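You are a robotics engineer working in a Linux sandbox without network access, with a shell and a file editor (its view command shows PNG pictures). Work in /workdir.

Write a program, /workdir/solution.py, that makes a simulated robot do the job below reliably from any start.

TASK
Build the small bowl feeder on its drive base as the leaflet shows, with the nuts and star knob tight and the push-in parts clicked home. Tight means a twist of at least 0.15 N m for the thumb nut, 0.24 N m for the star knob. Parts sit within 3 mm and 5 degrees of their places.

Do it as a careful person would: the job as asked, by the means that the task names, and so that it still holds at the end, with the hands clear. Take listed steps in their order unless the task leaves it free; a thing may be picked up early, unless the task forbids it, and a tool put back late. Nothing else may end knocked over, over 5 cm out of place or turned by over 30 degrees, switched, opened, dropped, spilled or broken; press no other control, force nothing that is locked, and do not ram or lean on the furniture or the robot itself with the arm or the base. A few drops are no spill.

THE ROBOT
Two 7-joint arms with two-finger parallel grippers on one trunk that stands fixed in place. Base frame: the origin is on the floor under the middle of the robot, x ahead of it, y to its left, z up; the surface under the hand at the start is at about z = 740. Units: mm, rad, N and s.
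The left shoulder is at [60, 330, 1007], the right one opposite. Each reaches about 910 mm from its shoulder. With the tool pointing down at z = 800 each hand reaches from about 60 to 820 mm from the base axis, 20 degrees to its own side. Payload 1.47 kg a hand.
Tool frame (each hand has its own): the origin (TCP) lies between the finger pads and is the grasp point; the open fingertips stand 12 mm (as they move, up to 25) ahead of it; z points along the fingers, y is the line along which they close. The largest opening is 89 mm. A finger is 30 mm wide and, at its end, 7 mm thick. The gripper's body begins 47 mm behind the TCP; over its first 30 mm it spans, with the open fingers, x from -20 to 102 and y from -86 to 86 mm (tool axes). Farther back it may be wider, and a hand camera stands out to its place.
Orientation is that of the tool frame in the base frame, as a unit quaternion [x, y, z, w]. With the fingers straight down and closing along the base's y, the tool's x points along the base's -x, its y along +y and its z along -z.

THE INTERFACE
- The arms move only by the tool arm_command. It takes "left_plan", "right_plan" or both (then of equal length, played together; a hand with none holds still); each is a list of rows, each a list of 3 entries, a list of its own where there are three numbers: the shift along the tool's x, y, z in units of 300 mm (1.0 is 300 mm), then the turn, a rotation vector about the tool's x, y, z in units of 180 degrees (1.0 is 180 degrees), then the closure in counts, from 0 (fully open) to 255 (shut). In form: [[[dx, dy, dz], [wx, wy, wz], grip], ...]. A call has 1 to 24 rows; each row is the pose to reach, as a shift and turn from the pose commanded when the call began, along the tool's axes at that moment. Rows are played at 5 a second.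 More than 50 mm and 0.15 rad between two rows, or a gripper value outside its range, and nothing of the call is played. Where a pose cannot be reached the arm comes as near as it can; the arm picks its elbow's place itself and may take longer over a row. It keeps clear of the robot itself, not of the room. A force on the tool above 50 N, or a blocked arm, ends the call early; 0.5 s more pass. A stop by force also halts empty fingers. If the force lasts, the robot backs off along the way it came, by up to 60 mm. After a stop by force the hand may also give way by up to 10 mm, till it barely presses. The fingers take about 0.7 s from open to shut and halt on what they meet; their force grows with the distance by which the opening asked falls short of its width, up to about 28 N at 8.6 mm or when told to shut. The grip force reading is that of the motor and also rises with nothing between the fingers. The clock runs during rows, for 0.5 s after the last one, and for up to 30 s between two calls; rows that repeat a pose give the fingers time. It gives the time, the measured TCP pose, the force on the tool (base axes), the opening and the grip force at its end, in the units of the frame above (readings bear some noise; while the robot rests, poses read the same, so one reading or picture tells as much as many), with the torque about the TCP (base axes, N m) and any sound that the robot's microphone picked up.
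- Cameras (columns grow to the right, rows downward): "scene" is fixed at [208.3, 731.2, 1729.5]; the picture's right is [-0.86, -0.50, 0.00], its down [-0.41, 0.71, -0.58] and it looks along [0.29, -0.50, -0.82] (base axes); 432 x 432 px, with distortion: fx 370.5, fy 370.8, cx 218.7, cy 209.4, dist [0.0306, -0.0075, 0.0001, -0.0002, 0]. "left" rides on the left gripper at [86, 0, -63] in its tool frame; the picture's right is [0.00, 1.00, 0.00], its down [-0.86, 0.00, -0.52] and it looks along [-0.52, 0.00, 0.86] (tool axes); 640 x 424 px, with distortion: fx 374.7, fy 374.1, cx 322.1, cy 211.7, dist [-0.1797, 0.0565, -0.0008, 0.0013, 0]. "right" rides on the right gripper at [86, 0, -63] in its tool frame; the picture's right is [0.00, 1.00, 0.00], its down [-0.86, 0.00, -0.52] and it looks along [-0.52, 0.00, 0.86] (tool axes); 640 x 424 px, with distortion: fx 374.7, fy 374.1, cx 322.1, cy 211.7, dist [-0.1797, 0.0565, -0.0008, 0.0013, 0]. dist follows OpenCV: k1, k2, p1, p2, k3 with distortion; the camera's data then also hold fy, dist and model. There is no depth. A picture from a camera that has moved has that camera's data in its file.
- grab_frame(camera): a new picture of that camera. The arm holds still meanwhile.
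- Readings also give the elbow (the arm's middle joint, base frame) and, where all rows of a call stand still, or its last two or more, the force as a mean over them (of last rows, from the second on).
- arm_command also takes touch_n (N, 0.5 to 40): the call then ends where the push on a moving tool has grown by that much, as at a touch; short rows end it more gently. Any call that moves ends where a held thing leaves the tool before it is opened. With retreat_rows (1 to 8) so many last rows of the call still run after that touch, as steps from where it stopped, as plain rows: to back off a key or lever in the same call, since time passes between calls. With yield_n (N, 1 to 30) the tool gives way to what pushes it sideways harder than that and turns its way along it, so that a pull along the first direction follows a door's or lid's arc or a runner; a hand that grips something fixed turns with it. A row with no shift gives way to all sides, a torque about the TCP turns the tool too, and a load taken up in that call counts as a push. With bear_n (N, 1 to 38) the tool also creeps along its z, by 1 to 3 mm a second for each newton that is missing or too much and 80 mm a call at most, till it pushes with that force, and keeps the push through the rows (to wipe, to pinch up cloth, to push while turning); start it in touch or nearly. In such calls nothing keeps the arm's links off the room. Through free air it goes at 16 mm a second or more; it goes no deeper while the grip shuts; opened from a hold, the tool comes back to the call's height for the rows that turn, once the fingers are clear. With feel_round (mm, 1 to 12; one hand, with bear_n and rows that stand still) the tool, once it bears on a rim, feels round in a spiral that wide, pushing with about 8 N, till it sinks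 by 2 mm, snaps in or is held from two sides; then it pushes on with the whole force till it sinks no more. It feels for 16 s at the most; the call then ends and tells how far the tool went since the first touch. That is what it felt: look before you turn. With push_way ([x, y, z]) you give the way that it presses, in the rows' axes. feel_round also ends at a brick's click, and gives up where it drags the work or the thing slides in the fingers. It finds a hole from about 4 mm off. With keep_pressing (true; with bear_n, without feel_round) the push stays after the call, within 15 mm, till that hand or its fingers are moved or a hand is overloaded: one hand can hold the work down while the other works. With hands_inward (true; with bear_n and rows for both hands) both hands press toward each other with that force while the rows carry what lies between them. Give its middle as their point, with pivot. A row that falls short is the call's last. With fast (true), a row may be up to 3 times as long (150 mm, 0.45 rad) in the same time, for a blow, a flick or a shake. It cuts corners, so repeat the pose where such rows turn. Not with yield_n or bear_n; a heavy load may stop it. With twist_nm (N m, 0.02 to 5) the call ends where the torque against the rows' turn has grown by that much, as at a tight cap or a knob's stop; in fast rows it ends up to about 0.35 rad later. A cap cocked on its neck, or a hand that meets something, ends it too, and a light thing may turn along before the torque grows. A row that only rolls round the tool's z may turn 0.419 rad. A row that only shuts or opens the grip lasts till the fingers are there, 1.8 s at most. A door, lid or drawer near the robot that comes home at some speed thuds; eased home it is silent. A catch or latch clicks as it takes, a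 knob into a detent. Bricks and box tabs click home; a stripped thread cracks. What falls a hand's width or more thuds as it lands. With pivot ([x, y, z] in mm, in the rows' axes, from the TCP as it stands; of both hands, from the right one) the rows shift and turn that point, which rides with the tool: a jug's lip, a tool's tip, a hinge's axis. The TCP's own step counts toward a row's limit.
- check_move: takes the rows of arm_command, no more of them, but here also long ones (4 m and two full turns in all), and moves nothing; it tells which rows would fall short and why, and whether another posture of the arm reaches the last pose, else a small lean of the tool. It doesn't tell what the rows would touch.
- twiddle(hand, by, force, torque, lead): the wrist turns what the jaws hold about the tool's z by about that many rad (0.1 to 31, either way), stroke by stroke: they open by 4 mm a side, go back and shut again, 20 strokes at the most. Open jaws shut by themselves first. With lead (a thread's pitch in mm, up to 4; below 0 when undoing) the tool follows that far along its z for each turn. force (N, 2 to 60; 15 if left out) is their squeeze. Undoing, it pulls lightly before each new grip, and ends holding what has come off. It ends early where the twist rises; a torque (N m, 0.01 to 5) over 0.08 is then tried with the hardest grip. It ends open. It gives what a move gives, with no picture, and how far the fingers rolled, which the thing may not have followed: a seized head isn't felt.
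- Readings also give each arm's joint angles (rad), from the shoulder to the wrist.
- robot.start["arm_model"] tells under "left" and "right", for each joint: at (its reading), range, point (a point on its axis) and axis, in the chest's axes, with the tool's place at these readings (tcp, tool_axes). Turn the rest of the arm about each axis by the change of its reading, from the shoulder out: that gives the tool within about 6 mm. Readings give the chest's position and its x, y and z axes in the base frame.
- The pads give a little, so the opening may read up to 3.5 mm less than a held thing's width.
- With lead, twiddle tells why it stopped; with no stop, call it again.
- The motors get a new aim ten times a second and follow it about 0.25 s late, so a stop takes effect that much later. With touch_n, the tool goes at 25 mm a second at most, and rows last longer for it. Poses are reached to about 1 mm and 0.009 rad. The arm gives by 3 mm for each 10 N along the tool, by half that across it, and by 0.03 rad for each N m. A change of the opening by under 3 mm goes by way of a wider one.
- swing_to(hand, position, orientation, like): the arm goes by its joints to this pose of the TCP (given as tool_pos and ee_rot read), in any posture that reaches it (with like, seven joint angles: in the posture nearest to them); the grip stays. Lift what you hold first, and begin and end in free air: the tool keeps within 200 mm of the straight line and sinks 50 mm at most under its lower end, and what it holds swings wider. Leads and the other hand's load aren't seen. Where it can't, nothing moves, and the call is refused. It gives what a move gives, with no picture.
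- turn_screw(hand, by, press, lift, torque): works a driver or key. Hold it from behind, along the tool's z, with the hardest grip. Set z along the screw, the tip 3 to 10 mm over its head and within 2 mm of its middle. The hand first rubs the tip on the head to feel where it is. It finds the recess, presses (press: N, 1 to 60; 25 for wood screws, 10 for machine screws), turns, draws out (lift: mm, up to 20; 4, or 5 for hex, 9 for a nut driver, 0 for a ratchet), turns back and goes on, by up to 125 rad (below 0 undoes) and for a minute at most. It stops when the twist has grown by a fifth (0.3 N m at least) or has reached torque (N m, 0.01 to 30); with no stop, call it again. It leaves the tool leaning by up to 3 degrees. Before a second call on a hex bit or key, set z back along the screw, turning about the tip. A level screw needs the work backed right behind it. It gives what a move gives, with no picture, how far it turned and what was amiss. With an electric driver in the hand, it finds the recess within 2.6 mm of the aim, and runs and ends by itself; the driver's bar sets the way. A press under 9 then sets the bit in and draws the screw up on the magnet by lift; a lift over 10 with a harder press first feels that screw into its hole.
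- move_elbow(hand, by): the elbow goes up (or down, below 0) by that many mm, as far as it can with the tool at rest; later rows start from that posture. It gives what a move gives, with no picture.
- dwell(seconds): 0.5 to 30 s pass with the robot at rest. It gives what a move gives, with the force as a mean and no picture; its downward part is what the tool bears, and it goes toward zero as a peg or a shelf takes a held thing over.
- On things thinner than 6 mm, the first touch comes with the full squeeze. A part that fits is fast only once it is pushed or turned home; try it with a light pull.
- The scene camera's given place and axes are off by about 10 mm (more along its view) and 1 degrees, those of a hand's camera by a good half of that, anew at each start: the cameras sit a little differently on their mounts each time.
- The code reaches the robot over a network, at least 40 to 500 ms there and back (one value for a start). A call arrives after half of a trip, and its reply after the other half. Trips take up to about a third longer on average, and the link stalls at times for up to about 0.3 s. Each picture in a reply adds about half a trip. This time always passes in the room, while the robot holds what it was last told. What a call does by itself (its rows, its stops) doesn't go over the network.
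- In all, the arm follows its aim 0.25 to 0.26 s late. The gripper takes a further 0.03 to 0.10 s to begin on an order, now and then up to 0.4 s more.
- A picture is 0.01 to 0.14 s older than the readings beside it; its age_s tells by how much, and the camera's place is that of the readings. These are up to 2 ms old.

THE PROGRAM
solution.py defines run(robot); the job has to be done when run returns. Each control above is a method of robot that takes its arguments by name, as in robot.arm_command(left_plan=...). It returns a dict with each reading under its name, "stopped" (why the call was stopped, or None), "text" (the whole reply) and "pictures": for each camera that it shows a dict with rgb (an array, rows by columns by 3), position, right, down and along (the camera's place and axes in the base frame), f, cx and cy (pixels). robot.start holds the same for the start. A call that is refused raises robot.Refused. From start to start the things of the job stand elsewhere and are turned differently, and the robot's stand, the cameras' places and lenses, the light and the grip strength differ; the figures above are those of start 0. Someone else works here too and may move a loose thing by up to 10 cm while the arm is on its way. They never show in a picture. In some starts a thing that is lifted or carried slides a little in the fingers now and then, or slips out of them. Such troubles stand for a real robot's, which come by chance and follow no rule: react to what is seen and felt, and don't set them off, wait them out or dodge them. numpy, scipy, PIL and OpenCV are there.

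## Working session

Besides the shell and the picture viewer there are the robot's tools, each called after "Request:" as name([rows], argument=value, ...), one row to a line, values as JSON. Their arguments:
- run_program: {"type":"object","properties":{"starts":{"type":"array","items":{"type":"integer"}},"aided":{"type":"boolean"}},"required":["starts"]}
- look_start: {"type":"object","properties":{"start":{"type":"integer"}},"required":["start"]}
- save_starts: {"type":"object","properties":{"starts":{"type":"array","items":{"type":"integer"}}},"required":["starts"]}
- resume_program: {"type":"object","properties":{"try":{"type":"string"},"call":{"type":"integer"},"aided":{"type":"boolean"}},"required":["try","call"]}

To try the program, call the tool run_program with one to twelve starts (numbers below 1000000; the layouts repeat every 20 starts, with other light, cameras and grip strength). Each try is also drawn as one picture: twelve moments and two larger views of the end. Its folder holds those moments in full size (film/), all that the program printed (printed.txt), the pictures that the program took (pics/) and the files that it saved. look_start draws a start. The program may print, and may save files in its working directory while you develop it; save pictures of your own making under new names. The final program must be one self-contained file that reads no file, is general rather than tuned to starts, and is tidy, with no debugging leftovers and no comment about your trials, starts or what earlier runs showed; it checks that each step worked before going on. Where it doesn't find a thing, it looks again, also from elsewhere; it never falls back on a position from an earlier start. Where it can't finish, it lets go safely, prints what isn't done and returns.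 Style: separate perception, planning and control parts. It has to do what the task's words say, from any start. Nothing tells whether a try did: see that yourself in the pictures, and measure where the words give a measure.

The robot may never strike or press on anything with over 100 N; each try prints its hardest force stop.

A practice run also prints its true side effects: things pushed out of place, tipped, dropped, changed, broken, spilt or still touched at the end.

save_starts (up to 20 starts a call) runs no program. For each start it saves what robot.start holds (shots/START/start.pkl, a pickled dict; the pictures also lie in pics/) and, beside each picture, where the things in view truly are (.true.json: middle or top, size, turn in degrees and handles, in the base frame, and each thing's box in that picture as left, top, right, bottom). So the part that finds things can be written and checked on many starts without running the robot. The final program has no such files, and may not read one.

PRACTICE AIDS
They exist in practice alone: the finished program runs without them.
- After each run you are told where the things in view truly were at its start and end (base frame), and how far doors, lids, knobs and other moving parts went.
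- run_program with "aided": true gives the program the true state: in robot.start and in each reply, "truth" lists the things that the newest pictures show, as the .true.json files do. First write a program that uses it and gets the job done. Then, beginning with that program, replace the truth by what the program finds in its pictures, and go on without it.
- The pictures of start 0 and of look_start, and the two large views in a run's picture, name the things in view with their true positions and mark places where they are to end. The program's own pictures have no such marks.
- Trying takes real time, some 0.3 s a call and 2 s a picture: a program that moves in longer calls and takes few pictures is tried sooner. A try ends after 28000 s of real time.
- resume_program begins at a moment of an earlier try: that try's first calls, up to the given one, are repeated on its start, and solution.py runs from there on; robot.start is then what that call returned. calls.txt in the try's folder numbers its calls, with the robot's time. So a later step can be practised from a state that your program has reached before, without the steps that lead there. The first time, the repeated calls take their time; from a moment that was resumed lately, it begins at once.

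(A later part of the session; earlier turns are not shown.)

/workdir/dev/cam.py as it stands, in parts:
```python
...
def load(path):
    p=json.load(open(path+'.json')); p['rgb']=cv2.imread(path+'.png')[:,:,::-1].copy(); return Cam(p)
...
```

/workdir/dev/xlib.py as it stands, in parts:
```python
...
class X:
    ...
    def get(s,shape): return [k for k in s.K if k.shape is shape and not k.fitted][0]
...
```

```bash
cd /workdir && cat src/50_kinematics.py src/55_clearance.py src/70_hand.py; cat dev/xlib.py
```

```text
# ======================================================================================
# Planning
# ======================================================================================

def pointing_down(position, yaw, lean=0.0):
    """The tool pointing down. At yaw 0 its camera looks ahead; lean tips the fingers that way."""
    return upright(*position, yaw) @ pose(turn=(0, PI - lean, 0))


def tool_yaw(tool):
    return np.arctan2(-tool[0, 1], tool[1, 1])


class Arm:
    """The kinematics of one arm, in the posture with the elbow up."""
    REST = np.array([0.0, 0.0, 0.0, 1.8, 0.0, 1.34, 0.0])
    FREE = [0, 1, 3, 4, 5, 6]
    STRAIGHTEST = 0.62      # the elbow's angle, a little short of full stretch

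    def __init__(self, model, chest):
        self.at = np.array(model["at"])
        self.limits = np.array(model["range"])
        self.points = place(chest, model["point"])
        self.axes = np.array(model["axis"]) @ chest[:3, :3].T
        self.tool = np.eye(4)
        self.tool[:3] = np.c_[np.transpose(model["tool_axes"]), model["tcp"]]
        self.tool = chest @ self.tool
        self.shoulder = self.points[1]
        self.sense = np.sign(self.axes[0, 2])

    def forward(self, joints):
        """The tool's pose, and a point on each joint's axis with that axis."""
        frame, points, axes = np.eye(4), [], []
        for point, axis, turn in zip(self.points, self.axes, joints - self.at):
            points.append(place(frame, point))
            axes.append(frame[:3, :3] @ axis)
            step = pose(turn=axis * turn)
            step[:3, 3] = point - step[:3, :3] @ point
            frame = frame @ step
        return frame @ self.tool, np.array(points), np.array(axes)

    def polar(self, tool):
        """Bearing and distance from the shoulder, and the wrist's roll (0 with the camera outward)."""
        dx, dy = tool[:2, 3] - self.shoulder[:2]
        bearing = np.arctan2(dy, dx)
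        return bearing, np.hypot(dx, dy), wrap(tool_yaw(tool) - bearing - PI)

    def solve(self, tool):
        """The joint angles for a pose of the tool, or None where it is out of reach."""
        bearing, reach, roll = self.polar(tool)
        if reach > 880:
            return None
        joints = self.REST.copy()
        joints[[0, 6]] = self.sense * bearing, -self.sense * roll
        for _ in range(25):
            now, points, axes = self.forward(joints)
            turn = cv2.Rodrigues(tool[:3, :3] @ now[:3, :3].T)[0].ravel()
            error = np.r_[(tool[:3, 3] - now[:3, 3]) / 300, turn]
            if np.abs(error).max() < 2e-3:
                margin = np.minimum(joints - self.limits[:, 0], self.limits[:, 1] - joints)
                return joints if margin.min() > 0.05 and margin[6] > 0.25 and joints[5] > 0.3 else None
            slope = np.c_[np.cross(axes, now[:3, 3] - points) / 300, axes][self.FREE]
            step = np.linalg.solve(slope @ slope.T + 1e-3 * np.eye(6), slope @ error)
            joints[self.FREE] += step * min(1.0, 0.5 / np.abs(step).max())
            joints[3] = max(joints[3], self.STRAIGHTEST)
        return None


def box_distance(points, boxes):
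    """The least distance between any point and any box; below 0 where one lies inside."""
    middles, halves = (boxes[:, 1::2] + boxes[:, ::2]) / 2, (boxes[:, 1::2] - boxes[:, ::2]) / 2
    least = np.inf
    for middle, half in zip(middles, halves):
        over = np.abs(points - middle) - half
        worst = over.max(1)
        over = over[worst < least]
        if len(over):
            least = min(least, worst.min() if worst.min() < 0 else np.linalg.norm(np.maximum(over, 0), axis=1).min())
    return least


class Obstacles:
    """The surfaces that a hand has to keep off."""
    AMPLE = 30.0
    LINK_RADIUS = 55.0

    def __init__(self, things):
        self.points = np.vstack([place(thing.pose, thing.shape.skin) for thing in things] + [np.zeros((1, 3))])

    def clearance(self, tool, opening, load=None):
        """The gap round the hand and round a load given as a shape and its pose in the hand."""
        near = np.hypot(*(self.points[:, :2] - tool[:2, 3]).T) < 260
        points = self.points[near & (self.points[:, 2] > tool[2, 3] - (230 if load else 65))]
        if not len(points):
            return self.AMPLE
        local = place(inverse(tool), points)
        local[:, 1] = np.abs(local[:, 1])
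        gap = min(self.AMPLE, box_distance(local, gripper_boxes(opening)))
        if load:
            bounds = np.c_[load.shape.corners.min(0), load.shape.corners.max(0)].reshape(1, 6)
            gap = min(gap, box_distance(place(inverse(tool @ load.pose), points), bounds))
        return gap

    def arm_clearance(self, arm, joints):
        """The gap round the forearm and the wrist."""
        elbow, wrist, flange = arm.forward(joints)[1][[3, 5, 6]]
        points = self.points[self.points[:, 2] > min(elbow[2], wrist[2], flange[2]) - self.LINK_RADIUS - self.AMPLE]
        gap = self.AMPLE
        for start, end in ((elbow, wrist), (wrist, flange)) if len(points) else ():
            part = np.clip((points - start) @ (end - start) / np.sum((end - start) ** 2), 0, 1)
            away = np.linalg.norm(points - start - part[:, None] * (end - start), axis=1)
            gap = min(gap, away.min() - self.LINK_RADIUS)
        return gap


def straight(start, goal, step=45.0, turn_step=0.13):
    """Poses along the direct way, the goal included."""
    turn = rotation_vector(inverse(start) @ goal)
    count = max(1, int(np.ceil(max(distance(start, goal) / step, np.linalg.norm(turn) / turn_step))))
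    return [shifted(start @ pose(turn=turn * k / count), (goal[:3, 3] - start[:3, 3]) * k / count)
            for k in range(1, count + 1)]


def raised(arm, tool, height):
    """The tool lifted to a height, and drawn in or out till the arm reaches it; with its joint angles."""
    inward = np.r_[unit(arm.shoulder[:2] - tool[:2, 3]), 0] * np.sign(arm.polar(tool)[1] - 450)
    for shift in range(0, 200, 20):
        high = shifted(tool, (height - tool[2, 3]) * UP + shift * inward)
        joints = arm.solve(high)
        if joints is not None:
            return high, joints
    return None, None


@dataclass
class Route:
    """Straight up, across by the joints, and straight down."""
    rise: list
    over: np.ndarray
    joints: np.ndarray
    gap: float


def plan_route(arm, obstacles, start, goal, opening, load=None):
    """The lowest route that is well clear of everything, else the clearest; None if there is none."""
    hang = max(start[2, 3] - place(start @ load.pose, load.shape.corners)[:, 2].min() if load else 0.0, 28.0)
    routes = []
    for height in np.arange(90, 340, 30) + TABLE_Z + hang:
        (high, first), (over, last) = (raised(arm, tool, max(height, tool[2, 3])) for tool in (start, goal))
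        if high is None or over is None:
            continue
        count = int(np.abs(last - first)[[0, 1, 3, 6]].dot([14, 14, 10, 4])) + 2
        postures = np.linspace(first, last, count)
        across = [arm.forward(joints)[0] for joints in postures]
        upright_legs = straight(start, high, 25.0)[1:] + straight(goal, over, 25.0)[1:]
        gap = min([obstacles.clearance(tool, opening, load) for tool in across]
                  + [obstacles.clearance(tool, opening, load) + 18 for tool in upright_legs]
                  + [obstacles.arm_clearance(arm, joints) for joints in postures[::2]])
        routes.append(Route(straight(start, high), over, last, gap))
        if gap > 20:
            break
    return max(routes, key=lambda route: route.gap, default=None)
# ======================================================================================
# Control
# ======================================================================================

class Trouble(Exception):
    """A step that did not work out as planned."""


class Link:
    """The robot, and its latest readings."""

    def __init__(self, robot):
        self.robot, self.reading = robot, robot.start

    def call(self, control, **arguments):
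        try:
            self.reading = getattr(self.robot, control)(**arguments)
        except self.robot.Refused as refusal:
            raise Trouble(f"{control} was refused: {refusal}") from refusal
        return self.reading


class Hand:
    """One arm with its gripper and its camera."""
    SHUT = 255

    def __init__(self, link, side):
        self.link, self.side = link, side
        chest = np.eye(4)
        chest[:3] = np.c_[np.transpose(link.reading["chest axes"]), link.reading["chest position"]]
        self.arm = Arm(link.reading["arm_model"][side], chest)
        self.camera = Camera()
        self.closure = 0
        self.load = None        # the part in the fingers, with its pose in the tool's frame

    def read(self, name):
        return self.link.reading[f"{self.side}_{name}"]

    @property
    def tool(self):
        return pose(self.read("tool_pos"), Rotation.from_quat(self.read("ee_rot")).as_rotvec())

    @property
    def opening(self):
        return self.read("gripper_width")

    def look(self):
        picture = self.link.robot.grab_frame(camera=self.side)["pictures"][self.side]
        return View(picture, self.camera, self.tool, self.opening)

    def play(self, way, **options):
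        """Passes through poses of the tool in one call."""
        into = inverse(self.tool)
        rows = [[((into @ tool)[:3, 3] / 300).tolist(), (rotation_vector(into @ tool) / PI).tolist(), self.closure]
                for tool in way]
        return self.link.call("arm_command", **{f"{self.side}_plan": rows}, **options)

    def move(self, goal, step=40.0, **options):
        """Goes straight to a pose."""
        way = straight(self.tool, goal, step)
        while len(way) > 23:
            self.play(way[:23], **options)
            way = straight(self.tool, goal, step)
        return self.play(way + way[-1:], **options)

    def settle(self, goal, within=0.35):
        """Corrects the pose till the readings show the goal."""
        for _ in range(3):
            if distance(self.tool, goal) < within and np.linalg.norm(rotation_vector(inverse(self.tool) @ goal)) < 0.005:
                break
            self.move(goal)

    def swing(self, goal, joints):
        return self.link.call("swing_to", hand=self.side, position=goal[:3, 3].tolist(), like=joints.tolist(),
                              orientation=Rotation.from_matrix(goal[:3, :3]).as_quat().tolist())

    def travel(self, goal, obstacles):
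        route = plan_route(self.arm, obstacles, self.tool, goal, self.opening, self.load)
        if route is None or route.gap < 5:
            raise Trouble("no clear route")
        if distance(self.tool, route.rise[-1]) > 5:
            self.move(route.rise[-1])
        self.swing(route.over, route.joints)
        self.move(goal)

    def aim_fingers(self, opening):
        self.closure = int(np.clip(round(self.SHUT * (1 - opening / FULL_OPENING)), 0, self.SHUT))

    def set_fingers(self, opening):
        self.aim_fingers(opening)
        return self.play([self.tool])
# dev helpers appended to experiments
import pickle, base64, json
SH={s.name:s for s in [BASE,LEAFLET,RACK,FULL_RACK,PILLAR,POST,*LOOSE]}
np.set_printoptions(precision=2,suppress=True,linewidth=200)
def gpose(width,tip,yaw,lean=0.,x=0.,y=0.):
    T=pointing_down([x,y,tip+15.5*abs(np.sin(lean))+6*np.cos(lean)],yaw,lean)
    return shifted(T,-T[:3,2]*(fingertip(width)-6))
class X:
    def __init__(s,robot,resume=False):
        A=pickle.loads(base64.b64decode(STATE)); offs,K,start=A[min(A,key=lambda k:np.linalg.norm(np.array(k)-robot.start['left_tool_pos']))]
        s.link=Link(robot); now=s.link.reading; s.link.reading=dict(start,**{k:v for k,v in now.items() if k in()})
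        s.H={h:Hand(s.link,h) for h in('left','right')}; s.link.reading=now
        for h in s.H: s.H[h].camera.offset=offs[h]
        s.K=[Thing(SH[n],p) for n,p in K]; s.base=s.K[0]; s.log=[]
        if not resume:
            for h in s.H.values(): T=s.parkpose(h); h.swing(T,h.arm.solve(T))
    def parkpose(s,h): return pointing_down([330,430*np.sign(h.arm.shoulder[1]),1100],np.sign(h.arm.shoulder[1])*PI*.75)
    def park(s,h): h.travel(s.parkpose(h),Obstacles(s.K))
    def get(s,shape): return [k for k in s.K if k.shape is shape and not k.fitted][0]
    def look(s,h,tag):
        r=s.link.robot.grab_frame(camera=h.side); v=View(r['pictures'][h.side],h.camera,h.tool,h.opening); s.log.append(dict(tag=tag,hand=h.side,truth=r.get('truth'),load=h.load and (h.load.shape.name,h.load.pose.tolist()),**{k:x for k,x in s.link.reading.items() if k not in('pictures','text','truth','arm_model')})); json.dump(s.log,open('log.json','w')); return v
    def say(s,h,tag,ref=None):
        r=s.link.reading; P=h.tool@h.load.pose if h.load else h.tool
        extra={k:(v[:60] if k=='stopped' and 'as much as' not in v else 'touch' if k=='stopped' else v) for k,v in r.items() if not k.startswith(('left','right','chest','stopped in')) and k not in('t','pictures','text','truth') and v}
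        print('%s t=%.0f'%(tag,r['t']),(P[:3,3]-(ref[:3,3] if ref is not None else 0)).round(1),'F',r.get(h.side+'_mean force',h.read('ft_force')),'w',h.opening,extra or '')
    def choose(s,h,thing,seats,width,tip,yaws,x=0,y=0,leans=(0,)):
        others=Obstacles([k for k in s.K if k is not thing]); best=None
        for lean in leans:
          for yaw in yaws:
            G=gpose(width,tip,yaw,lean,x,y); A=thing.pose@G
            if h.arm.solve(A) is None or h.arm.solve(shifted(A,60*UP)) is None: continue
            ga=min(others.clearance(shifted(A,d*UP),width+14) for d in(0,30,60))
            for S in seats:
                B=S@G
                if h.arm.solve(B) is None or h.arm.solve(shifted(B,80*UP)) is None: continue
                gb=others.clearance(B,width+10); c=min(ga,12)+min(gb,12)-abs(lean)*20-abs(h.arm.polar(A)[2])*.5-abs(h.arm.polar(B)[2])*.5
                if best is None or c>best[0]: best=(c,G,S,ga,gb)
        print(thing.shape.name,'gaps',np.array(best[3:])); return best[1],best[2]
    def pick(s,h,thing,G,width,lift=40,margin=14):
        others=[k for k in s.K if k is not thing]; O=Obstacles(s.K)
        h.aim_fingers(width+margin); h.travel(shifted(thing.pose@G,60*UP),O)
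        v=s.look(h,'hover '+thing.shape.name); r=refine(thing,[v],others,leeway=ON_TABLE*[1,1,1,1,1,thing.shape.fold>0])
        print(' seen',(r.pose-thing.pose)[:2,3],'%.2f'%r.score); thing.pose=r.pose
        A=thing.pose@G; h.move(A,25,touch_n=10) if 0 else h.move(A,25); e=h.tool[:3,3]-A[:3,3]; h.settle(A); print(' err',e,h.tool[:3,3]-A[:3,3])
        h.set_fingers(0); s.say(h,' shut'); h.load=Thing(thing.shape,inverse(h.tool)@thing.pose); h.load.pose[1,3]=inverse(G)[1,3]
        s.K.remove(thing); h.move(shifted(h.tool,lift*UP),20); s.say(h,' lifted')
    def inhand(s,h):
        v=s.look(h,'held '+h.load.shape.name); t=Thing(h.load.shape,v.tool@h.load.pose)
        r=refine(t,[v],[],np.array([3,.5,3,.02,.15,.02]),v.tool,(5,2,1.5,1,1)); d=inverse(v.tool)@r.pose@inverse(h.load.pose)
        print(' held',d[:3,3],np.degrees(rotation_vector(d)),'%.2f'%r.score); return inverse(v.tool)@r.pose
    def above(s,h,S,height):
        B=shifted(S,height*UP)@inverse(h.load.pose); h.travel(B,Obstacles(s.K)); return B
    def release(s,h,S,width,up=60):
        t=Thing(h.load.shape,h.tool@h.load.pose,fitted=True); h.load=None; h.set_fingers(width+10); s.say(h,' open'); h.move(shifted(h.tool,up*UP),25)
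        v=s.look(h,'placed '+t.shape.name); r=refine(t,[v],s.K,np.array([2,2,3,.03,.03,.1*(t.shape.fold>0)])); d=inverse(S)@r.pose
        print(' placed',d[:3,3],np.degrees(rotation_vector(d)),'%.2f'%r.score); s.K.append(r); return r

    def done(s,items):
        for shape,at,*near in items:
            c=[k for k in s.K if k.shape is shape and not k.fitted]
            t=min(c,key=lambda k:np.hypot(*(k.pose[:2,3]-near[0]))) if near else c[0]
            t.pose=s.base.pose@at; t.fitted=True
    def near(s,shape,xy): return min([k for k in s.K if k.shape is shape and not k.fitted],key=lambda k:np.hypot(*(k.pose[:2,3]-xy)))
    def unrack(s):
        r=s.get(FULL_RACK); r.shape=RACK; r.fitted=True
        s.K+=[Thing(sh,r.pose@at) for sh,at in IN_RACK]
R24=np.arange(24)*PI/12; R4=np.arange(4)*PI/2
def seat(x,t,at,width,tip,yaws,sym,entry,h,gx=0,gy=0,pushes=(10,),lift=40,leans=(0,),keep=False):
    h=x.H[h]
    G,S=x.choose(h,t,[x.base.pose@at@upright(yaw=a) for a in sym],width,tip,yaws,gx,gy,leans)
    x.pick(h,t,G,width,lift); x.above(h,S,entry+25); x.look(h,'held')
    B=S@inverse(h.load.pose); h.move(shifted(B,(entry+4)*UP)); h.settle(shifted(B,(entry+4)*UP)); x.say(h,' over',S)
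    r=h.move(shifted(B,-3*UP),2.5,touch_n=3); x.say(h,' touch',S)
    for f in pushes:
        r=h.move(shifted(h.tool,(B[2,3]-8-h.tool[2,3])*UP),1.5,touch_n=f); x.say(h,' push %d'%f,S)
    if keep: return h,S
    return x.release(h,S,width)
SPR=[upright(yaw=k*2*PI/3)@upright(52,0,40,-PI/2) for k in range(3)]
FIRST=[(KNOB,upright(-32,-170,45)),(FUSE,upright(13,-170,44.6)),(RELAY,upright(58,-170,44.6)),(COIL,upright(0,0,40))]
STUD=[at@upright(7.1,0,84) for at in SPR]
SECOND=FIRST+[(SPRING,at,xy) for xy,at in zip(((665,135),(410,118),(436,-62)),SPR)]+[(PLATE,upright(0,0,116,np.radians(-7.67)))]
def short(r): return [l for l in r['text'].split('\n') if not l.startswith(('left','right','chest','t:'))]
def roll(x,h,S,angle,**o):
    n=int(np.ceil(abs(angle)/.4)); r=h.play([h.tool@pose(turn=(0,0,angle*k/n)) for k in range(1,n+1)],**o) if abs(angle)<3.1 else h.link.call('arm_command',**{h.side+'_plan':[[[0,0,0],[0,0,angle*k/n/PI],h.closure] for k in range(1,n+1)]},**o)
    x.say(h,' roll %.1f'%angle,S); print('   M',h.read('ft_torque'),h.read('joint angles')[6])
def tr(x,h,name,S):
    r=x.link.robot.grab_frame(camera=h.side); t=[t for t in r.get('truth') or [] if name in t['name']]
    t=sorted(t,key=lambda t:np.hypot(*(t['centre'][:2]-S[:2,3])))
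    print('   truth',{k:v for k,v in t[0].items() if k not in('box','size','name')} if t else None)
def screw(x,h,S,lead,torque,name):
    t=Thing(h.load.shape,S,fitted=True); G=inverse(h.load.pose); h.load=None
    for k in range(4):
        r=x.link.call('twiddle',hand=h.side,by=20.0,lead=lead,torque=torque); x.say(h,' twiddle',S@G); tr(x,h,name,S)
        if r['stopped']: break
    h.aim_fingers(h.opening); h.move(shifted(h.tool,60*UP)); x.look(h,'screwed'); x.K.append(t)
THIRD=SECOND+[(NUT,STUD[2],(564,-216))]
FOURTH=THIRD+[(NUT,STUD[0],(700,-136)),(NUT,STUD[1],(548,-352)),(BOWL,upright(0,0,148,-PI/2)),(CONE,upright(0,0,158)),(STAR,upright(0,0,170))]
```

```bash
cd /workdir && for f in lib build off all mk xl pics e4 e12 t t2; do echo "### $f"; cat dev/$f.py; done
```

```text
### lib
import glob, sys, json, pickle, os, time
sys.path.insert(0,'/workdir/dev')
for _f in sorted(glob.glob('/workdir/src/*.py')): exec(compile(open(_f).read(),_f,'exec'))
np.set_printoptions(precision=2,suppress=True,linewidth=200)
### build
import glob,sys
text=''
for f in sorted(glob.glob('/workdir/src/*.py'))+sys.argv[1:]:
    text+=open(f).read().strip('\n')+'\n\n\n'
open('/workdir/solution.py','w').write(text.rstrip('\n')+'\n')
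compile(text,'solution.py','exec'); print(text.count('\n'),'lines')
### off
from lib import *
NAMES={'fuse carrier':FUSE,'plug-in relay':RELAY,'leaf spring pack':SPRING}
for s in [*LOOSE,PILLAR,POST]: NAMES[s.name]=s
def loadpic(f):
    p=json.load(open(f+'.json')); p['rgb']=cv2.imread(f+'.png')[:,:,::-1].copy(); return p
def loadviews(d):
    log=json.load(open(d+'/log.json'))
    fs=[f[:-4] for f in sorted(glob.glob(d+'/pics/*.png')) if not os.path.basename(f).startswith('000')]
    cams={'left':Camera(),'right':Camera()}; out=[]; truth={}
    for f,l in zip(fs,log):
        v=View(loadpic(f),cams[l['hand']],pose(l[l['hand']+'_tool_pos'],Rotation.from_quat(l[l['hand']+'_ee_rot']).as_rotvec()),l[l['hand']+'_gripper_width']); v.tag=l['tag']; v.hand=l['hand']; v.log=l; out.append(v)
        for t in l['truth'] or []: truth[(t['name'],tuple(t['centre']))]=t
    return out,cams,list(truth.values())
def sheet(ims,cols,path,scale=1):
    ims=[cv2.resize(i,None,fx=scale,fy=scale,interpolation=cv2.INTER_CUBIC if scale>1 else cv2.INTER_AREA) for i in ims]
    h=max(i.shape[0] for i in ims); w=max(i.shape[1] for i in ims)
    ims=[cv2.copyMakeBorder(i,0,h-i.shape[0],0,w-i.shape[1],cv2.BORDER_CONSTANT) for i in ims]
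    while len(ims)%cols: ims.append(np.zeros_like(ims[0]))
    cv2.imwrite(path,np.vstack([np.hstack(ims[r:r+cols]) for r in range(0,len(ims),cols)])[:,:,::-1])
def overlay(v,things,s=1,crop=None,size=300,others=None):
    uv=[v.project(edge_points(t,v,[o for o in (others if others is not None else things) if o is not t])[0]) for t in things]
    uv=np.vstack(uv+[np.zeros((0,2))])
    M=np.array([[s,0,0],[0,s,0.]]); shape=tuple((v.size*s).astype(int))
    if crop is not None:
        c=v.project(place(crop.pose,crop.shape.corners)); c=np.clip(c,0,v.size); m=(c.min(0)+c.max(0))/2; s=size/((c.max(0)-c.min(0)).max()+24)
        M=np.array([[s,0,size/2-m[0]*s],[0,s,size/2-m[1]*s]]); shape=(size,size)
    im=cv2.warpAffine((255*(v.rgb/255.)**.75).astype('u1'),M,shape,flags=cv2.INTER_CUBIC)
    for p in uv*s+M[:,2]: cv2.circle(im,tuple(np.round(p*16).astype(int)),12,(255,0,255),-1,cv2.LINE_AA,4)
    return im
RUNS=['runs/006_start1']+sorted(glob.glob('runs/007_*'))
### all
from off import *
from boot import truthpose
from multiprocessing import Pool
def fmt(cams): return [np.r_[c.offset[:3,3],100*rotation_vector(c.offset)] for c in cams.values()]
def f(d):
    V,cams,truth=loadviews(d); t0=time.time(); S=[v for v in V if v.tag=='survey']; out=[d]
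    area,L=find_bench(S); b=search(BASE,1,S,[],area)
    if not b: import lib; lib.DEBUG=True; return
    b=b[0]; out.append('base %.2f'%b.score)
    calibrate([b],S,[],(16,10,6,2))
    calibrate([b],V,[],(16,10,6,4,2,1.5,1)); out.append(fmt(cams))
    area,L=find_bench(V); K=[b,L]
    for shape,n in [(FULL_RACK,1),*LOOSE.items()]:
        f=search(shape,n,V,K,area)
        K+=f
        if len(f)<n: out.append('LACK '+shape.name)
    t1=time.time()
    calibrate([k for k in K if k.shape is not LEAFLET],V,[k for k in K if k.shape is LEAFLET],(2,1,1)); out.append(fmt(cams))
    out.append(' '.join('%s %.2f'%(t.shape.name.split()[-1],t.score) for t in K)+' %.0f %.0f'%(t1-t0,time.time()-t1))
    E=[]
    for t in map(truthpose,truth):
        if t.shape in LOOSE and t.shape not in(PLATE,SWITCH,BOWL):
            e=min([(k.middle-t.middle)[:2] for k in K if k.shape is t.shape]+[np.array([99,99])],key=np.linalg.norm); E.append(e)
            if np.linalg.norm(e)>2: out.append(('MISS',t.shape.name,t.middle,e))
    out.append(('err',np.median(E,0),np.std(E,0),'base',b.pose[:2,3],np.degrees(yaw_of(b.pose)).round(2)))
    out.append(' '.join('%.2f'%np.linalg.norm((r.pose-b.pose)[:2,3]) for r in (refine(b,[v],K[1:],doubts=(3,2,1,1)) for v in V) if r.score))
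    print('\n   '.join(map(str,out)))
    pickle.dump(({k:c.offset for k,c in cams.items()},[(t.shape.name,t.pose) for t in K]),open(d+'/scene.pkl','wb'))
    sheet([overlay(V[i],K,1.2) for i in (1,2,5,7)],2,'v/s%d.png'%RUNS.index(d))
if __name__=='__main__':
    cv2.setNumThreads(1)
    with Pool(2) as p: p.map(f,[RUNS[int(a)] for a in sys.argv[1:]] or RUNS,1)
### mk
import sys,pickle,base64,subprocess,glob
runs,prog=sys.argv[1:-1],sys.argv[-1]; out={}
for run in runs:
    offs,K=pickle.load(open(run+'/scene.pkl','rb'))
    st=pickle.load(open('shots/%s/start.pkl'%run.split('start')[1],'rb'))
    out[tuple(st['left_tool_pos'])]=(offs,K,{k:v for k,v in st.items() if k in('arm_model','chest axes','chest position')})
open('/tmp/state.py','w').write('STATE=%r\n'%base64.b64encode(pickle.dumps(out)))
subprocess.run(['python','dev/build.py','/tmp/state.py','dev/xlib.py',prog])
### xl
from off import *
SH={s.name:s for s in [BASE,LEAFLET,RACK,FULL_RACK,PILLAR,POST,*LOOSE]}
def xload(d,scene,skip=None):
    offs,K=pickle.load(open(scene+'/scene.pkl','rb'))
    log=json.load(open(d+'/log.json'))
    fs=[f[:-4] for f in sorted(glob.glob(d+'/pics/*.png')) if not os.path.basename(f).startswith('000')]
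    cams={'left':Camera(),'right':Camera()}; V=[]; P=[loadpic(f) for f in fs]; k=0
    for k_ in cams: cams[k_].offset=offs[k_]
    for l in log:
        h=l['hand']; T=pose(l[h+'_tool_pos'],Rotation.from_quat(l[h+'_ee_rot']).as_rotvec())
        while k<len(P) and np.linalg.norm((T@MOUNT)[:3,3]-P[k]['position'])>4: k+=1
        if k==len(P): break
        v=View(P[k],cams[h],T,l[h+'_gripper_width']); k+=1; v.tag=l['tag']; v.hand=h; v.log=l; V.append(v)
    for v in V:
        v.load=v.log.get('load') and Thing(SH[v.log['load'][0]],v.tool@np.array(v.log['load'][1]))
    return V,[Thing(SH[n],p) for n,p in K]
### pics
from off import *
d=sys.argv[1]; fs=[f for f in sorted(glob.glob(d+'/pics/*.png')) if not os.path.basename(f).startswith('000')]
sel=eval(sys.argv[2]) if len(sys.argv)>2 else range(len(fs)); cols=int(sys.argv[3]) if len(sys.argv)>3 else 4; sc=float(sys.argv[4]) if len(sys.argv)>4 else .7
ims=[]
for k in sel:
    im=(255*(cv2.imread(fs[k])[:,:,::-1]/255.)**.8).astype('u1').copy(); cv2.putText(im,'%d %s'%(k%len(fs),os.path.basename(fs[k])[:-4]),(5,20),0,.7,(255,0,255),2); ims.append(im)
sheet(ims,cols,'v/a.png',sc)
### e4
class H:
    def __init__(s,robot,side,st):
        s.r=robot; s.side=side; s.st=st; s.arm=Arm(robot.start['arm_model'][side],pose(robot.start['chest position']))
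    @property
    def tool(s):
        l=s.st['last']; T=np.eye(4); T[:3,:3]=Rotation.from_quat(l[s.side+'_ee_rot']).as_matrix(); T[:3,3]=l[s.side+'_tool_pos']; return T
    def play(s,way):
        way=way+way[-1:]
        while way:
            now=inverse(s.tool); part,way=way[:22],way[22:]
            part=straight(s.tool,part[0],48,.14)+part[1:]
            rows=[[((now@T)[:3,3]/300).tolist(),(rotation_vector(now@T)/PI).tolist(),0] for T in part]
            s.st['last']=s.r.arm_command(**{s.side+'_plan':rows})
    def go(s,T):
        s.play(plan_route(s.arm,Obstacles([]),s.tool,T,88)); 
        pass
def run(robot):
    import json
    st={'last':robot.start}; log=[]; blue=[]
    def snap(h,tag):
        r=robot.grab_frame(camera=h.side); l=st['last']
        log.append(dict(tag=tag,hand=h.side,truth=r.get('truth'),**{k:v for k,v in l.items() if k not in('pictures','text','truth')}))
        p=r['pictures'][h.side]; im=p['rgb'].astype(float)
        m=((im[...,2]>1.5*im[...,0])&(im[...,2]>1.2*im[...,1])).astype('u1'); m[330:]=0
        n,lab,s,ce=cv2.connectedComponentsWithStats(m)
        for k in range(1,n):
            if s[k,4]>5000 and s[k,4]>0.55*s[k,2]*s[k,3] and .7<s[k,2]/s[k,3]<1.5:
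                d=p['along']+p['right']*(ce[k,0]-p['cx'])/p['f']+p['down']*(ce[k,1]-p['cy'])/p['f']
                blue.append(p['position']+d*(775-p['position'][2])/d[2])
    hands=[H(robot,s,st) for s in('left','right')]
    def park(h): return pointing_down([330,430*np.sign(h.arm.shoulder[1]),1100],np.sign(h.arm.shoulder[1])*PI*.75)
    for h in hands:
        T=park(h); t0=st['last']['t']
        st['last']=robot.swing_to(hand=h.side,position=T[:3,3].tolist(),orientation=Rotation.from_matrix(T[:3,:3]).as_quat().tolist(),like=h.arm.solve(T).tolist())

    for h in hands:
        s=np.sign(h.arm.shoulder[1])
        for y,yaw in ((386,1),(66,1),(254,-1),(574,-1)):
            h.go(pointing_down([510,s*y,1080],s*yaw*PI/2)); snap(h,'survey')
        h.go(park(h))
    c=np.median(blue,0)
    for h in hands:
        s=np.sign(h.arm.shoulder[1]); B=c+[-10,-45,0]
        for roll,lean in ((2.1,0),(0,-.25),(-2.1,.1)):
            b=np.arctan2(*(B[:2]-h.arm.shoulder[:2])[::-1])
            T=pointing_down([0,0,0],b+PI+roll*s,lean); al=T[:3,:3]@[-.518,0,.855]; cam=T[:3,:3]@[86,0,-63]
            T[:3,3]=B+al*((975+cam[2]-B[2])/al[2])-cam
            if h.arm.solve(T) is None: print('no'); continue
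            h.go(T); snap(h,'base')
        h.go(park(h))
    json.dump(log,open('log.json','w'))
### e12
GR={KNOB:(23.6,5,R24),FUSE:(16.4,15,R24),RELAY:(27.3,15,(0,PI)),COIL:(48,30,R24),SPRING:(21.7,58,R4,7.1),PLATE:(37.6,12,R24),NUT:(21.3,5,R24),BOWL:(3,23,(PI/2,-PI/2),78),
    CONE:(52,1.5,R24),STAR:(35,15,np.arange(6)*PI/3),RAIL:(37.9,2,(0,PI),0,7.1),SENSOR:(11.3,13,(0,PI)),SWITCH:(27.5,20,(0,PI)),PILLAR:(16,136,R24),POST:(13.4,150,R4)}
def run(robot):
    x=X(robot); x.unrack(); call=x.link.call; ev=[]
    def spy(c,**a):
        r=call(c,**a)
        if r.get('heard') or (r.get('stopped') and 'as much as' not in r['stopped']): ev.append((r['t'],c,r.get('heard'),(r.get('stopped') or '')[:70]))
        return r
    x.link.call=spy
    for t in [k for k in x.K if k.shape in GR]:
        w,tip,yaws,*g=GR[t.shape]; h=x.H['left' if t.pose[1,3]>0 else 'right']; o=x.H['right' if t.pose[1,3]>0 else 'left']; sg=np.sign(h.arm.shoulder[1])
        import io,contextlib
        try:
            with contextlib.redirect_stdout(io.StringIO()):
                G,S=x.choose(h,t,[t.pose],w,tip,yaws,*g)
                h.aim_fingers(w+14); h.travel(shifted(t.pose@G,60*UP),Obstacles(x.K)); v=x.look(h,'hover '+t.shape.name)
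                r=refine(t,[v],[k for k in x.K if k is not t],leeway=ON_TABLE*[1,1,1,1,1,t.shape.fold>0])
                if r.score<.3: ev.append(('moved',t.shape.name)); raise Trouble('gone')
                t.pose=r.pose; A=t.pose@G; h.move(A,25); h.settle(A); h.set_fingers(0)
                h.load=Thing(t.shape,inverse(h.tool)@t.pose); A=h.tool; x.look(h,'grip'); x.K.remove(t); h.move(shifted(A,40*UP),20)
                M=pointing_down([430,sg*60,1090+tip*.3],-sg*PI/2); h.travel(M,Obstacles(x.K)); x.look(h,'held')
                if h.opening<1: raise Trouble('dropped')
                c=place(h.tool@h.load.pose,t.shape.centre*[1,1,.6])
                if t.shape is not BOWL:
                  for k,(lean,d) in enumerate(((1.05,185),(1.5,200))):
                    T=pointing_down([0,0,0],sg*PI/2,lean) if k<0 else upright(yaw=sg*PI/2)@pose(turn=(0,PI-lean,0))
                    al=(T@MOUNT)[:3,2]; T[:3,3]=c-al*(d+t.shape.extent*.5)-(T@MOUNT)[:3,3]+[0,0,-25]
                    q=o.arm.solve(T)
                    if q is None: continue
                    o.swing(T,q); x.look(o,'side '+t.shape.name)
                  T=x.parkpose(o); o.swing(T,o.arm.solve(T))
                h.travel(shifted(A,45*UP),Obstacles(x.K)); x.look(h,'held')
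                if h.opening<1: raise Trouble('dropped')
                h.move(shifted(A,25*UP)); h.settle(shifted(A,25*UP)); h.move(shifted(A,-2*UP),4,touch_n=3); dz=h.tool[2,3]-A[2,3]
                if abs(dz)>1.2: ev.append(('dz',t.shape.name,round(dz,1)))
                h.load=None; h.set_fingers(w+10); h.move(shifted(A,60*UP)); x.K.append(t)
        except Exception as e:
            ev.append((t.shape.name,repr(e)[:60])); h.load=None; h.aim_fingers(60)
            if 'dropped' in repr(e):
                x.look(h,'lost')
        try: x.park(h)
        except Trouble: T=x.parkpose(h); h.swing(T,h.arm.solve(T))
    for e in ev: print(e)
### t
from xl import *
def sides(n):
    d='runs/015_start%d'%n; V,K=xload(d,glob.glob('runs/00[67]_start%d'%n)[0]); out=[]
    for k,v in enumerate(V):
        if v.tag=='held': held=v
        if v.tag.startswith('side'): out.append((v,held))
    return out
if __name__=='__main__':
    ims={}
    for n in (0,9):
        for v,h in sides(n):
            t=h.load; ims.setdefault(t.shape.name,[])
            if len(ims[t.shape.name])<2:
                r=refine(t,[v],[h.fingers],np.array([2,2,2,0,0,0.]),None,(6,3,2,1))
                ims[t.shape.name].append(overlay(v,[r],crop=r,size=330,others=[]))
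    print(list(ims)); sheet([i for a in ims.values() for i in a],6,'v/a.png')
### t2
from t import *
ims=[]
for n,names in ((2,(STAR,NUT,KNOB,SENSOR,SWITCH,FUSE)),):
    done={}
    for v,h in sides(n):
        t=h.load
        if t.shape in names and done.setdefault(t.shape,0)<2:
            done[t.shape]+=1
            if done[t.shape]==1: ims.append(overlay(h,[t],crop=t,size=330))
            r=refine(t,[v],[h.fingers],np.array([2,.5,2,0,0,0.]),None,(4,2,1))
            ims.append(overlay(v,[r],crop=r,size=330,others=[]))
sheet(ims,6,'v/a.png')
```

View /workdir/v/a.png

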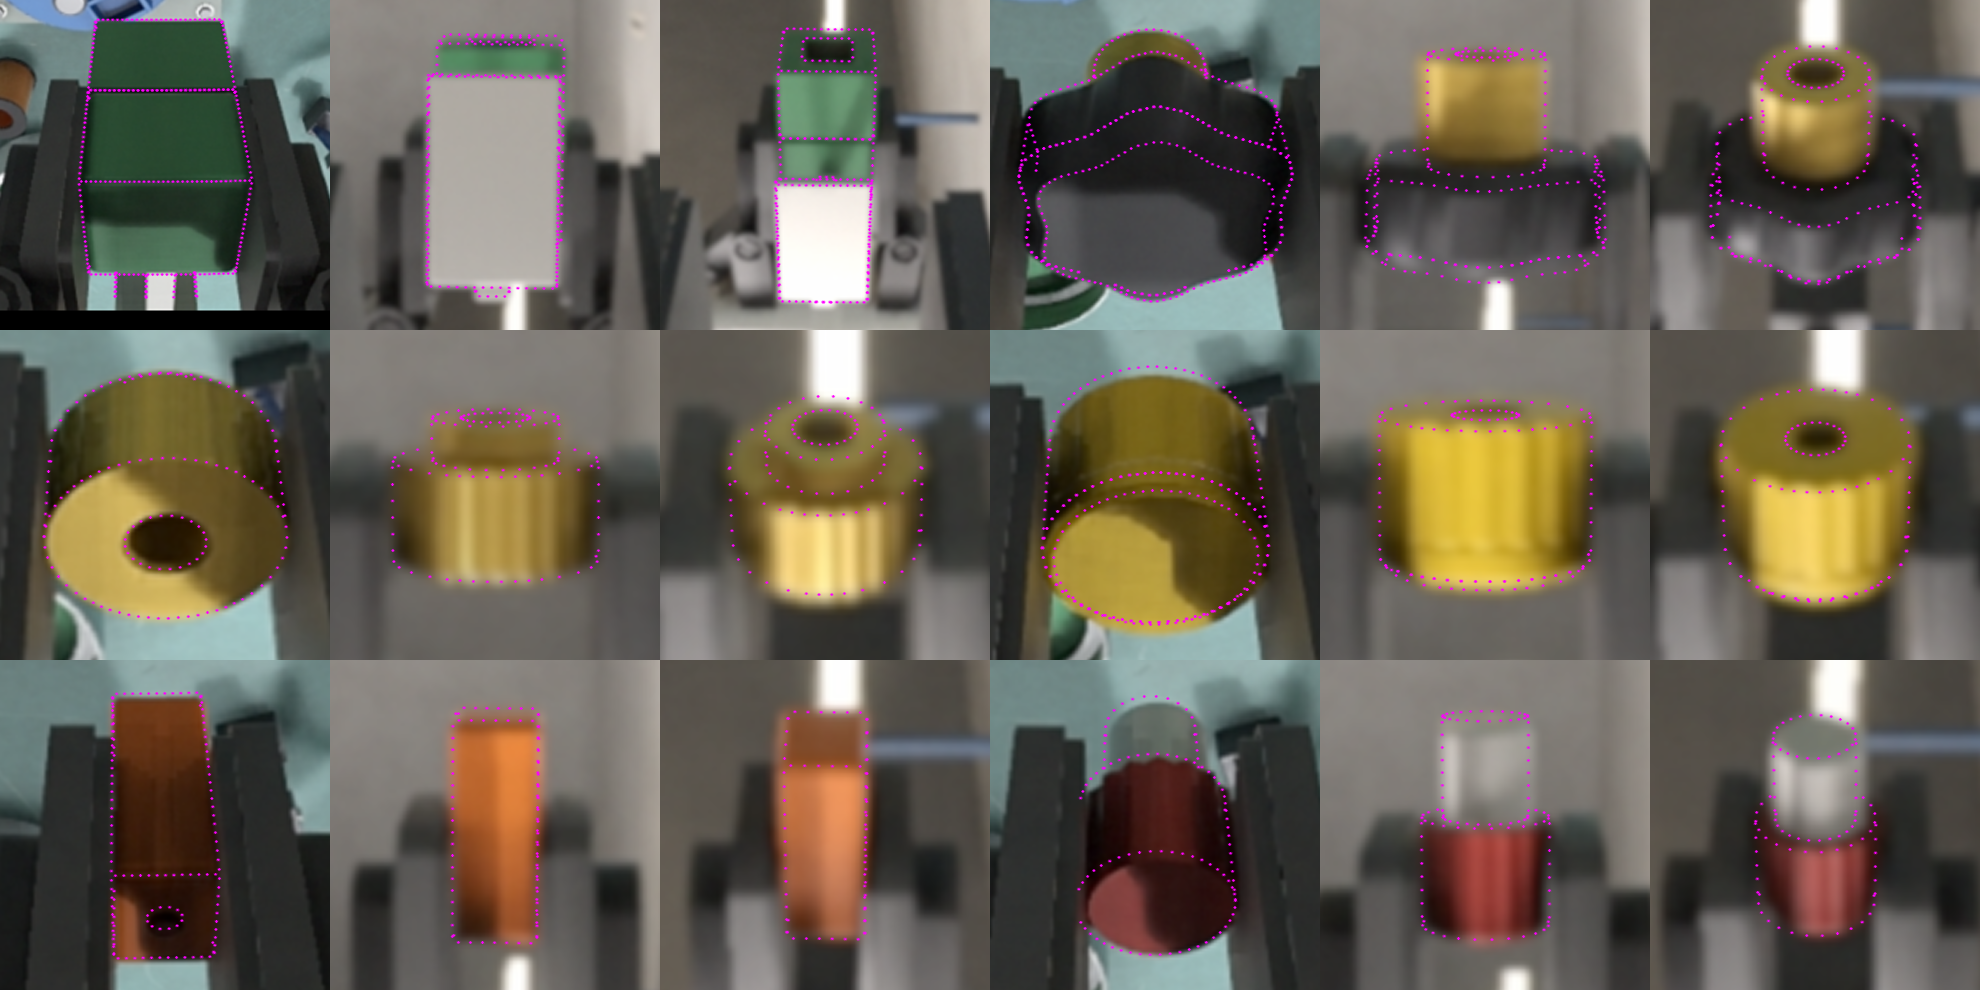

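View /workdir/v/s1.png

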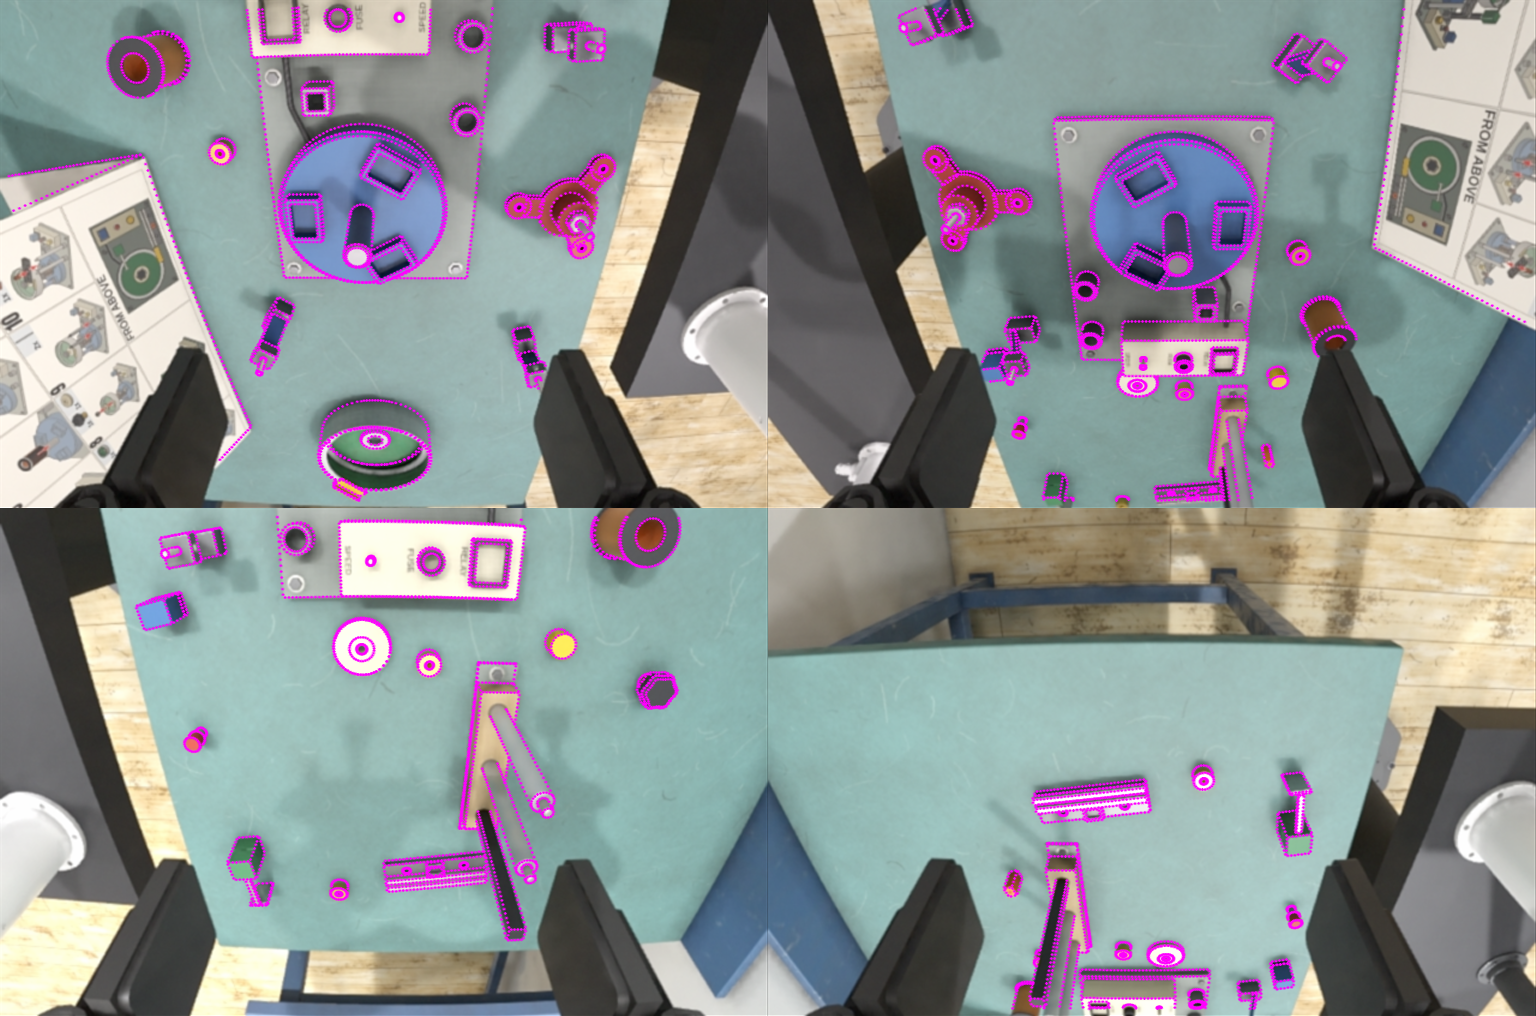

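```bash
cd /workdir && ls runs/015_start1 runs/014_start1 | head -40; cat dev/scene.py dev/boot.py; ls shots/0 shots/0/pics; python - <<'E'
import json,glob
t=json.load(open(glob.glob('/workdir/shots/0/pics/*scene*.true.json')[0]))
print(type(t)); 
for k in (t if isinstance(t,list) else t.get('things',t)): print(k)
E
```

```text
runs/014_start1:
calls.txt
film
film.png
log.json
pics
printed.txt
solution.py

runs/015_start1:
calls.txt
film
film.png
log.json
pics
printed.txt
solution.py
from off import *
import lib
from t import restore
def run(d,dbg=False):
    lib.DEBUG=dbg
    V,b,T=restore(d); S=V; t0=time.time()
    known=[]
    for shape,n in [(BASE,1),(LEAFLET_FOOT,1),(FULL_RACK,1),*LOOSE.items()]:
        f=search(shape,n,S,known) if shape is not BASE else [b]
        if shape is LEAFLET_FOOT: f=[Thing(LEAFLET,upright(*t.pose[:3,3],wrap(yaw_of(t.pose),PI)),t.score) for t in f]
        known+=f
        if dbg or len(f)<n: print(shape.name,len(f),[round(t.score,2) for t in f],round(time.time()-t0,1))
    print(d,' '.join('%s %.2f'%(t.shape.name.split()[-1],t.score) for t in known),round(time.time()-t0,1))
    pickle.dump([(t.shape.name,t.pose) for t in known],open(d+'/scene.pkl','wb'))
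    return V,known
if __name__=='__main__':
    V,K=run(RUNS[int(sys.argv[1])],True)
    sheet([overlay(V[i],K,1.5) for i in (1,2,5,7)],2,'v/a.png')
from off import *
def truthpose(t):
    s=NAMES[t['name']]; yaw=np.radians(t['yaw']); T=upright(0,0,740+(4 if s in(PILLAR,POST) else 0),yaw)
    c=place(T,s.centre*[1,1,0]); T[:2,3]=np.array(t['centre'][:2])-c[:2]
    return Thing(s,T)
def boot(d):
    V,cams,truth=loadviews(d); t0=time.time()
    S=[v for v in V if v.tag=='survey']
    seeds=patches(BASE,np.eye(4),S,[],np.array([520,0]),np.array([350,650]))
    b=match_colours(Thing(BASE,upright(*seeds[0],740)),S,[],40,np.arange(72)*PI/36)
    print(d,seeds[:3].ravel(),b.pose[:2,3],np.degrees(yaw_of(b.pose)).round(1),round(b.score,2),round(time.time()-t0,1))
    b=calibrate(b,S,[],(8,6,4,3,2,1.5,1))
    print('   ',b.pose[:2,3],[np.r_[c.offset[:3,3],100*rotation_vector(c.offset)] for c in cams.values()])
    b=calibrate(b,V,[],(4,3,2,1.5,1,1,.8,.8))
    print('   ',b.pose[:2,3],[np.r_[c.offset[:3,3],100*rotation_vector(c.offset)] for c in cams.values()],np.degrees(yaw_of(b.pose)).round(2),round(time.time()-t0,1))
    return V,cams,truth,b
if __name__=='__main__':
  for d in RUNS:
    V,cams,truth,b=boot(d)
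    T=[truthpose(t) for t in truth]; out=[]
    for t in T:
        r=refine(t,best_views(V,t.middle,5),[b]+[o for o in T if o is not t]); out.append((t.shape.name,r.pose))
        print('      %-15s'%t.shape.name,(r.middle-t.middle)[:2],'%.1f %.2f'%(np.degrees(wrap(yaw_of(r.pose)-yaw_of(t.pose))),r.score)) if d==RUNS[0] else None
    pickle.dump((b.pose,{k:c.offset for k,c in cams.items()},out),open(d+'/boot.pkl','wb'))
shots/0:
pics
start.pkl

shots/0/pics:
000_left.json
000_left.png
000_left.true.json
000_right.json
000_right.png
000_right.true.json
000_scene.json
000_scene.png
000_scene.true.json
<class 'dict'>
{'name': 'magnet coil', 'centre': [709.0, 15.0, 768.0], 'size': [48.0, 46.0, 56.0], 'yaw': -93.0, 'tilt': 0, 'foot_top_z': [740.0, 796.0], 'box': [181, 152, 195, 172]}
{'name': 'leaf spring pack', 'centre': [354.0, -2.0, 788.0], 'size': [35.0, 22.0, 97.0], 'yaw': 6.0, 'tilt': 0, 'foot_top_z': [740.0, 837.0], 'box': [277, 184, 290, 208]}
{'name': 'leaf spring pack', 'centre': [633.0, 300.0, 788.0], 'size': [35.0, 22.0, 97.0], 'yaw': 56.0, 'tilt': 0, 'foot_top_z': [740.0, 837.0], 'box': [150, 220, 167, 242]}
{'name': 'leaf spring pack', 'centre': [340.0, 341.0, 788.0], 'size': [35.0, 22.0, 97.0], 'yaw': -75.0, 'tilt': 0, 'foot_top_z': [740.0, 837.0], 'box': [234, 274, 246, 299]}
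{'name': 'armature plate', 'centre': [313.0, 169.0, 773.0], 'size': [115.0, 108.0, 67.0], 'yaw': 36.0, 'tilt': 0, 'foot_top_z': [740.0, 807.0], 'box': [252, 234, 290, 266]}
{'name': 'feeder bowl', 'centre': [526.0, 537.0, 767.0], 'size': [160.0, 163.0, 54.0], 'yaw': 133.0, 'tilt': 0, 'foot_top_z': [740.0, 794.0], 'box': [108, 286, 175, 352]}
{'name': 'centre cone', 'centre': [488.0, -96.0, 746.0], 'size': [52.0, 49.0, 12.0], 'yaw': 180.0, 'tilt': 0, 'foot_top_z': [740.0, 752.0], 'box': [251, 163, 267, 175]}
{'name': 'feed rail', 'centre': [573.0, -373.0, 748.0], 'size': [124.0, 38.0, 16.0], 'yaw': -173.0, 'tilt': 0, 'foot_top_z': [740.0, 756.0], 'box': [254, 105, 268, 118]}
{'name': 'square post', 'centre': [615.0, -270.0, 834.0], 'size': [14.0, 14.0, 180.0], 'yaw': -90.0, 'tilt': 0, 'foot_top_z': [744.0, 924.0], 'box': [246, 86, 255, 124]}
{'name': 'level switch', 'centre': [351.0, -368.0, 762.0], 'size': [81.0, 28.0, 44.0], 'yaw': 97.0, 'tilt': 0, 'foot_top_z': [740.0, 784.0], 'box': [317, 128, 329, 143]}
{'name': 'thumb nut', 'centre': [664.0, 102.0, 747.0], 'size': [22.0, 21.0, 15.0], 'yaw': -98.0, 'tilt': 0, 'foot_top_z': [740.0, 755.0], 'box': [183, 184, 189, 191]}
{'name': 'thumb nut', 'centre': [453.0, -406.0, 747.0], 'size': [22.0, 21.0, 15.0], 'yaw': -87.0, 'tilt': 0, 'foot_top_z': [740.0, 755.0], 'box': [298, 116, 305, 121]}
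{'name': 'thumb nut', 'centre': [549.0, -109.0, 747.0], 'size': [22.0, 21.0, 15.0], 'yaw': 70.0, 'tilt': 0, 'foot_top_z': [740.0, 755.0], 'box': [242, 156, 248, 162]}
{'name': 'star knob', 'centre': [773.0, -124.0, 755.0], 'size': [36.0, 36.0, 29.0], 'yaw': 33.0, 'tilt': 0, 'foot_top_z': [740.0, 769.0], 'box': [189, 128, 198, 139]}
{'name': 'rail pillar', 'centre': [615.0, -150.0, 833.0], 'size': [16.0, 16.0, 178.0], 'yaw': -90.0, 'tilt': 0, 'foot_top_z': [744.0, 922.0], 'box': [232, 108, 238, 144]}
{'name': 'rail pillar', 'centre': [615.0, -210.0, 833.0], 'size': [16.0, 16.0, 178.0], 'yaw': -90.0, 'tilt': 0, 'foot_top_z': [744.0, 922.0], 'box': [240, 97, 246, 134]}
```

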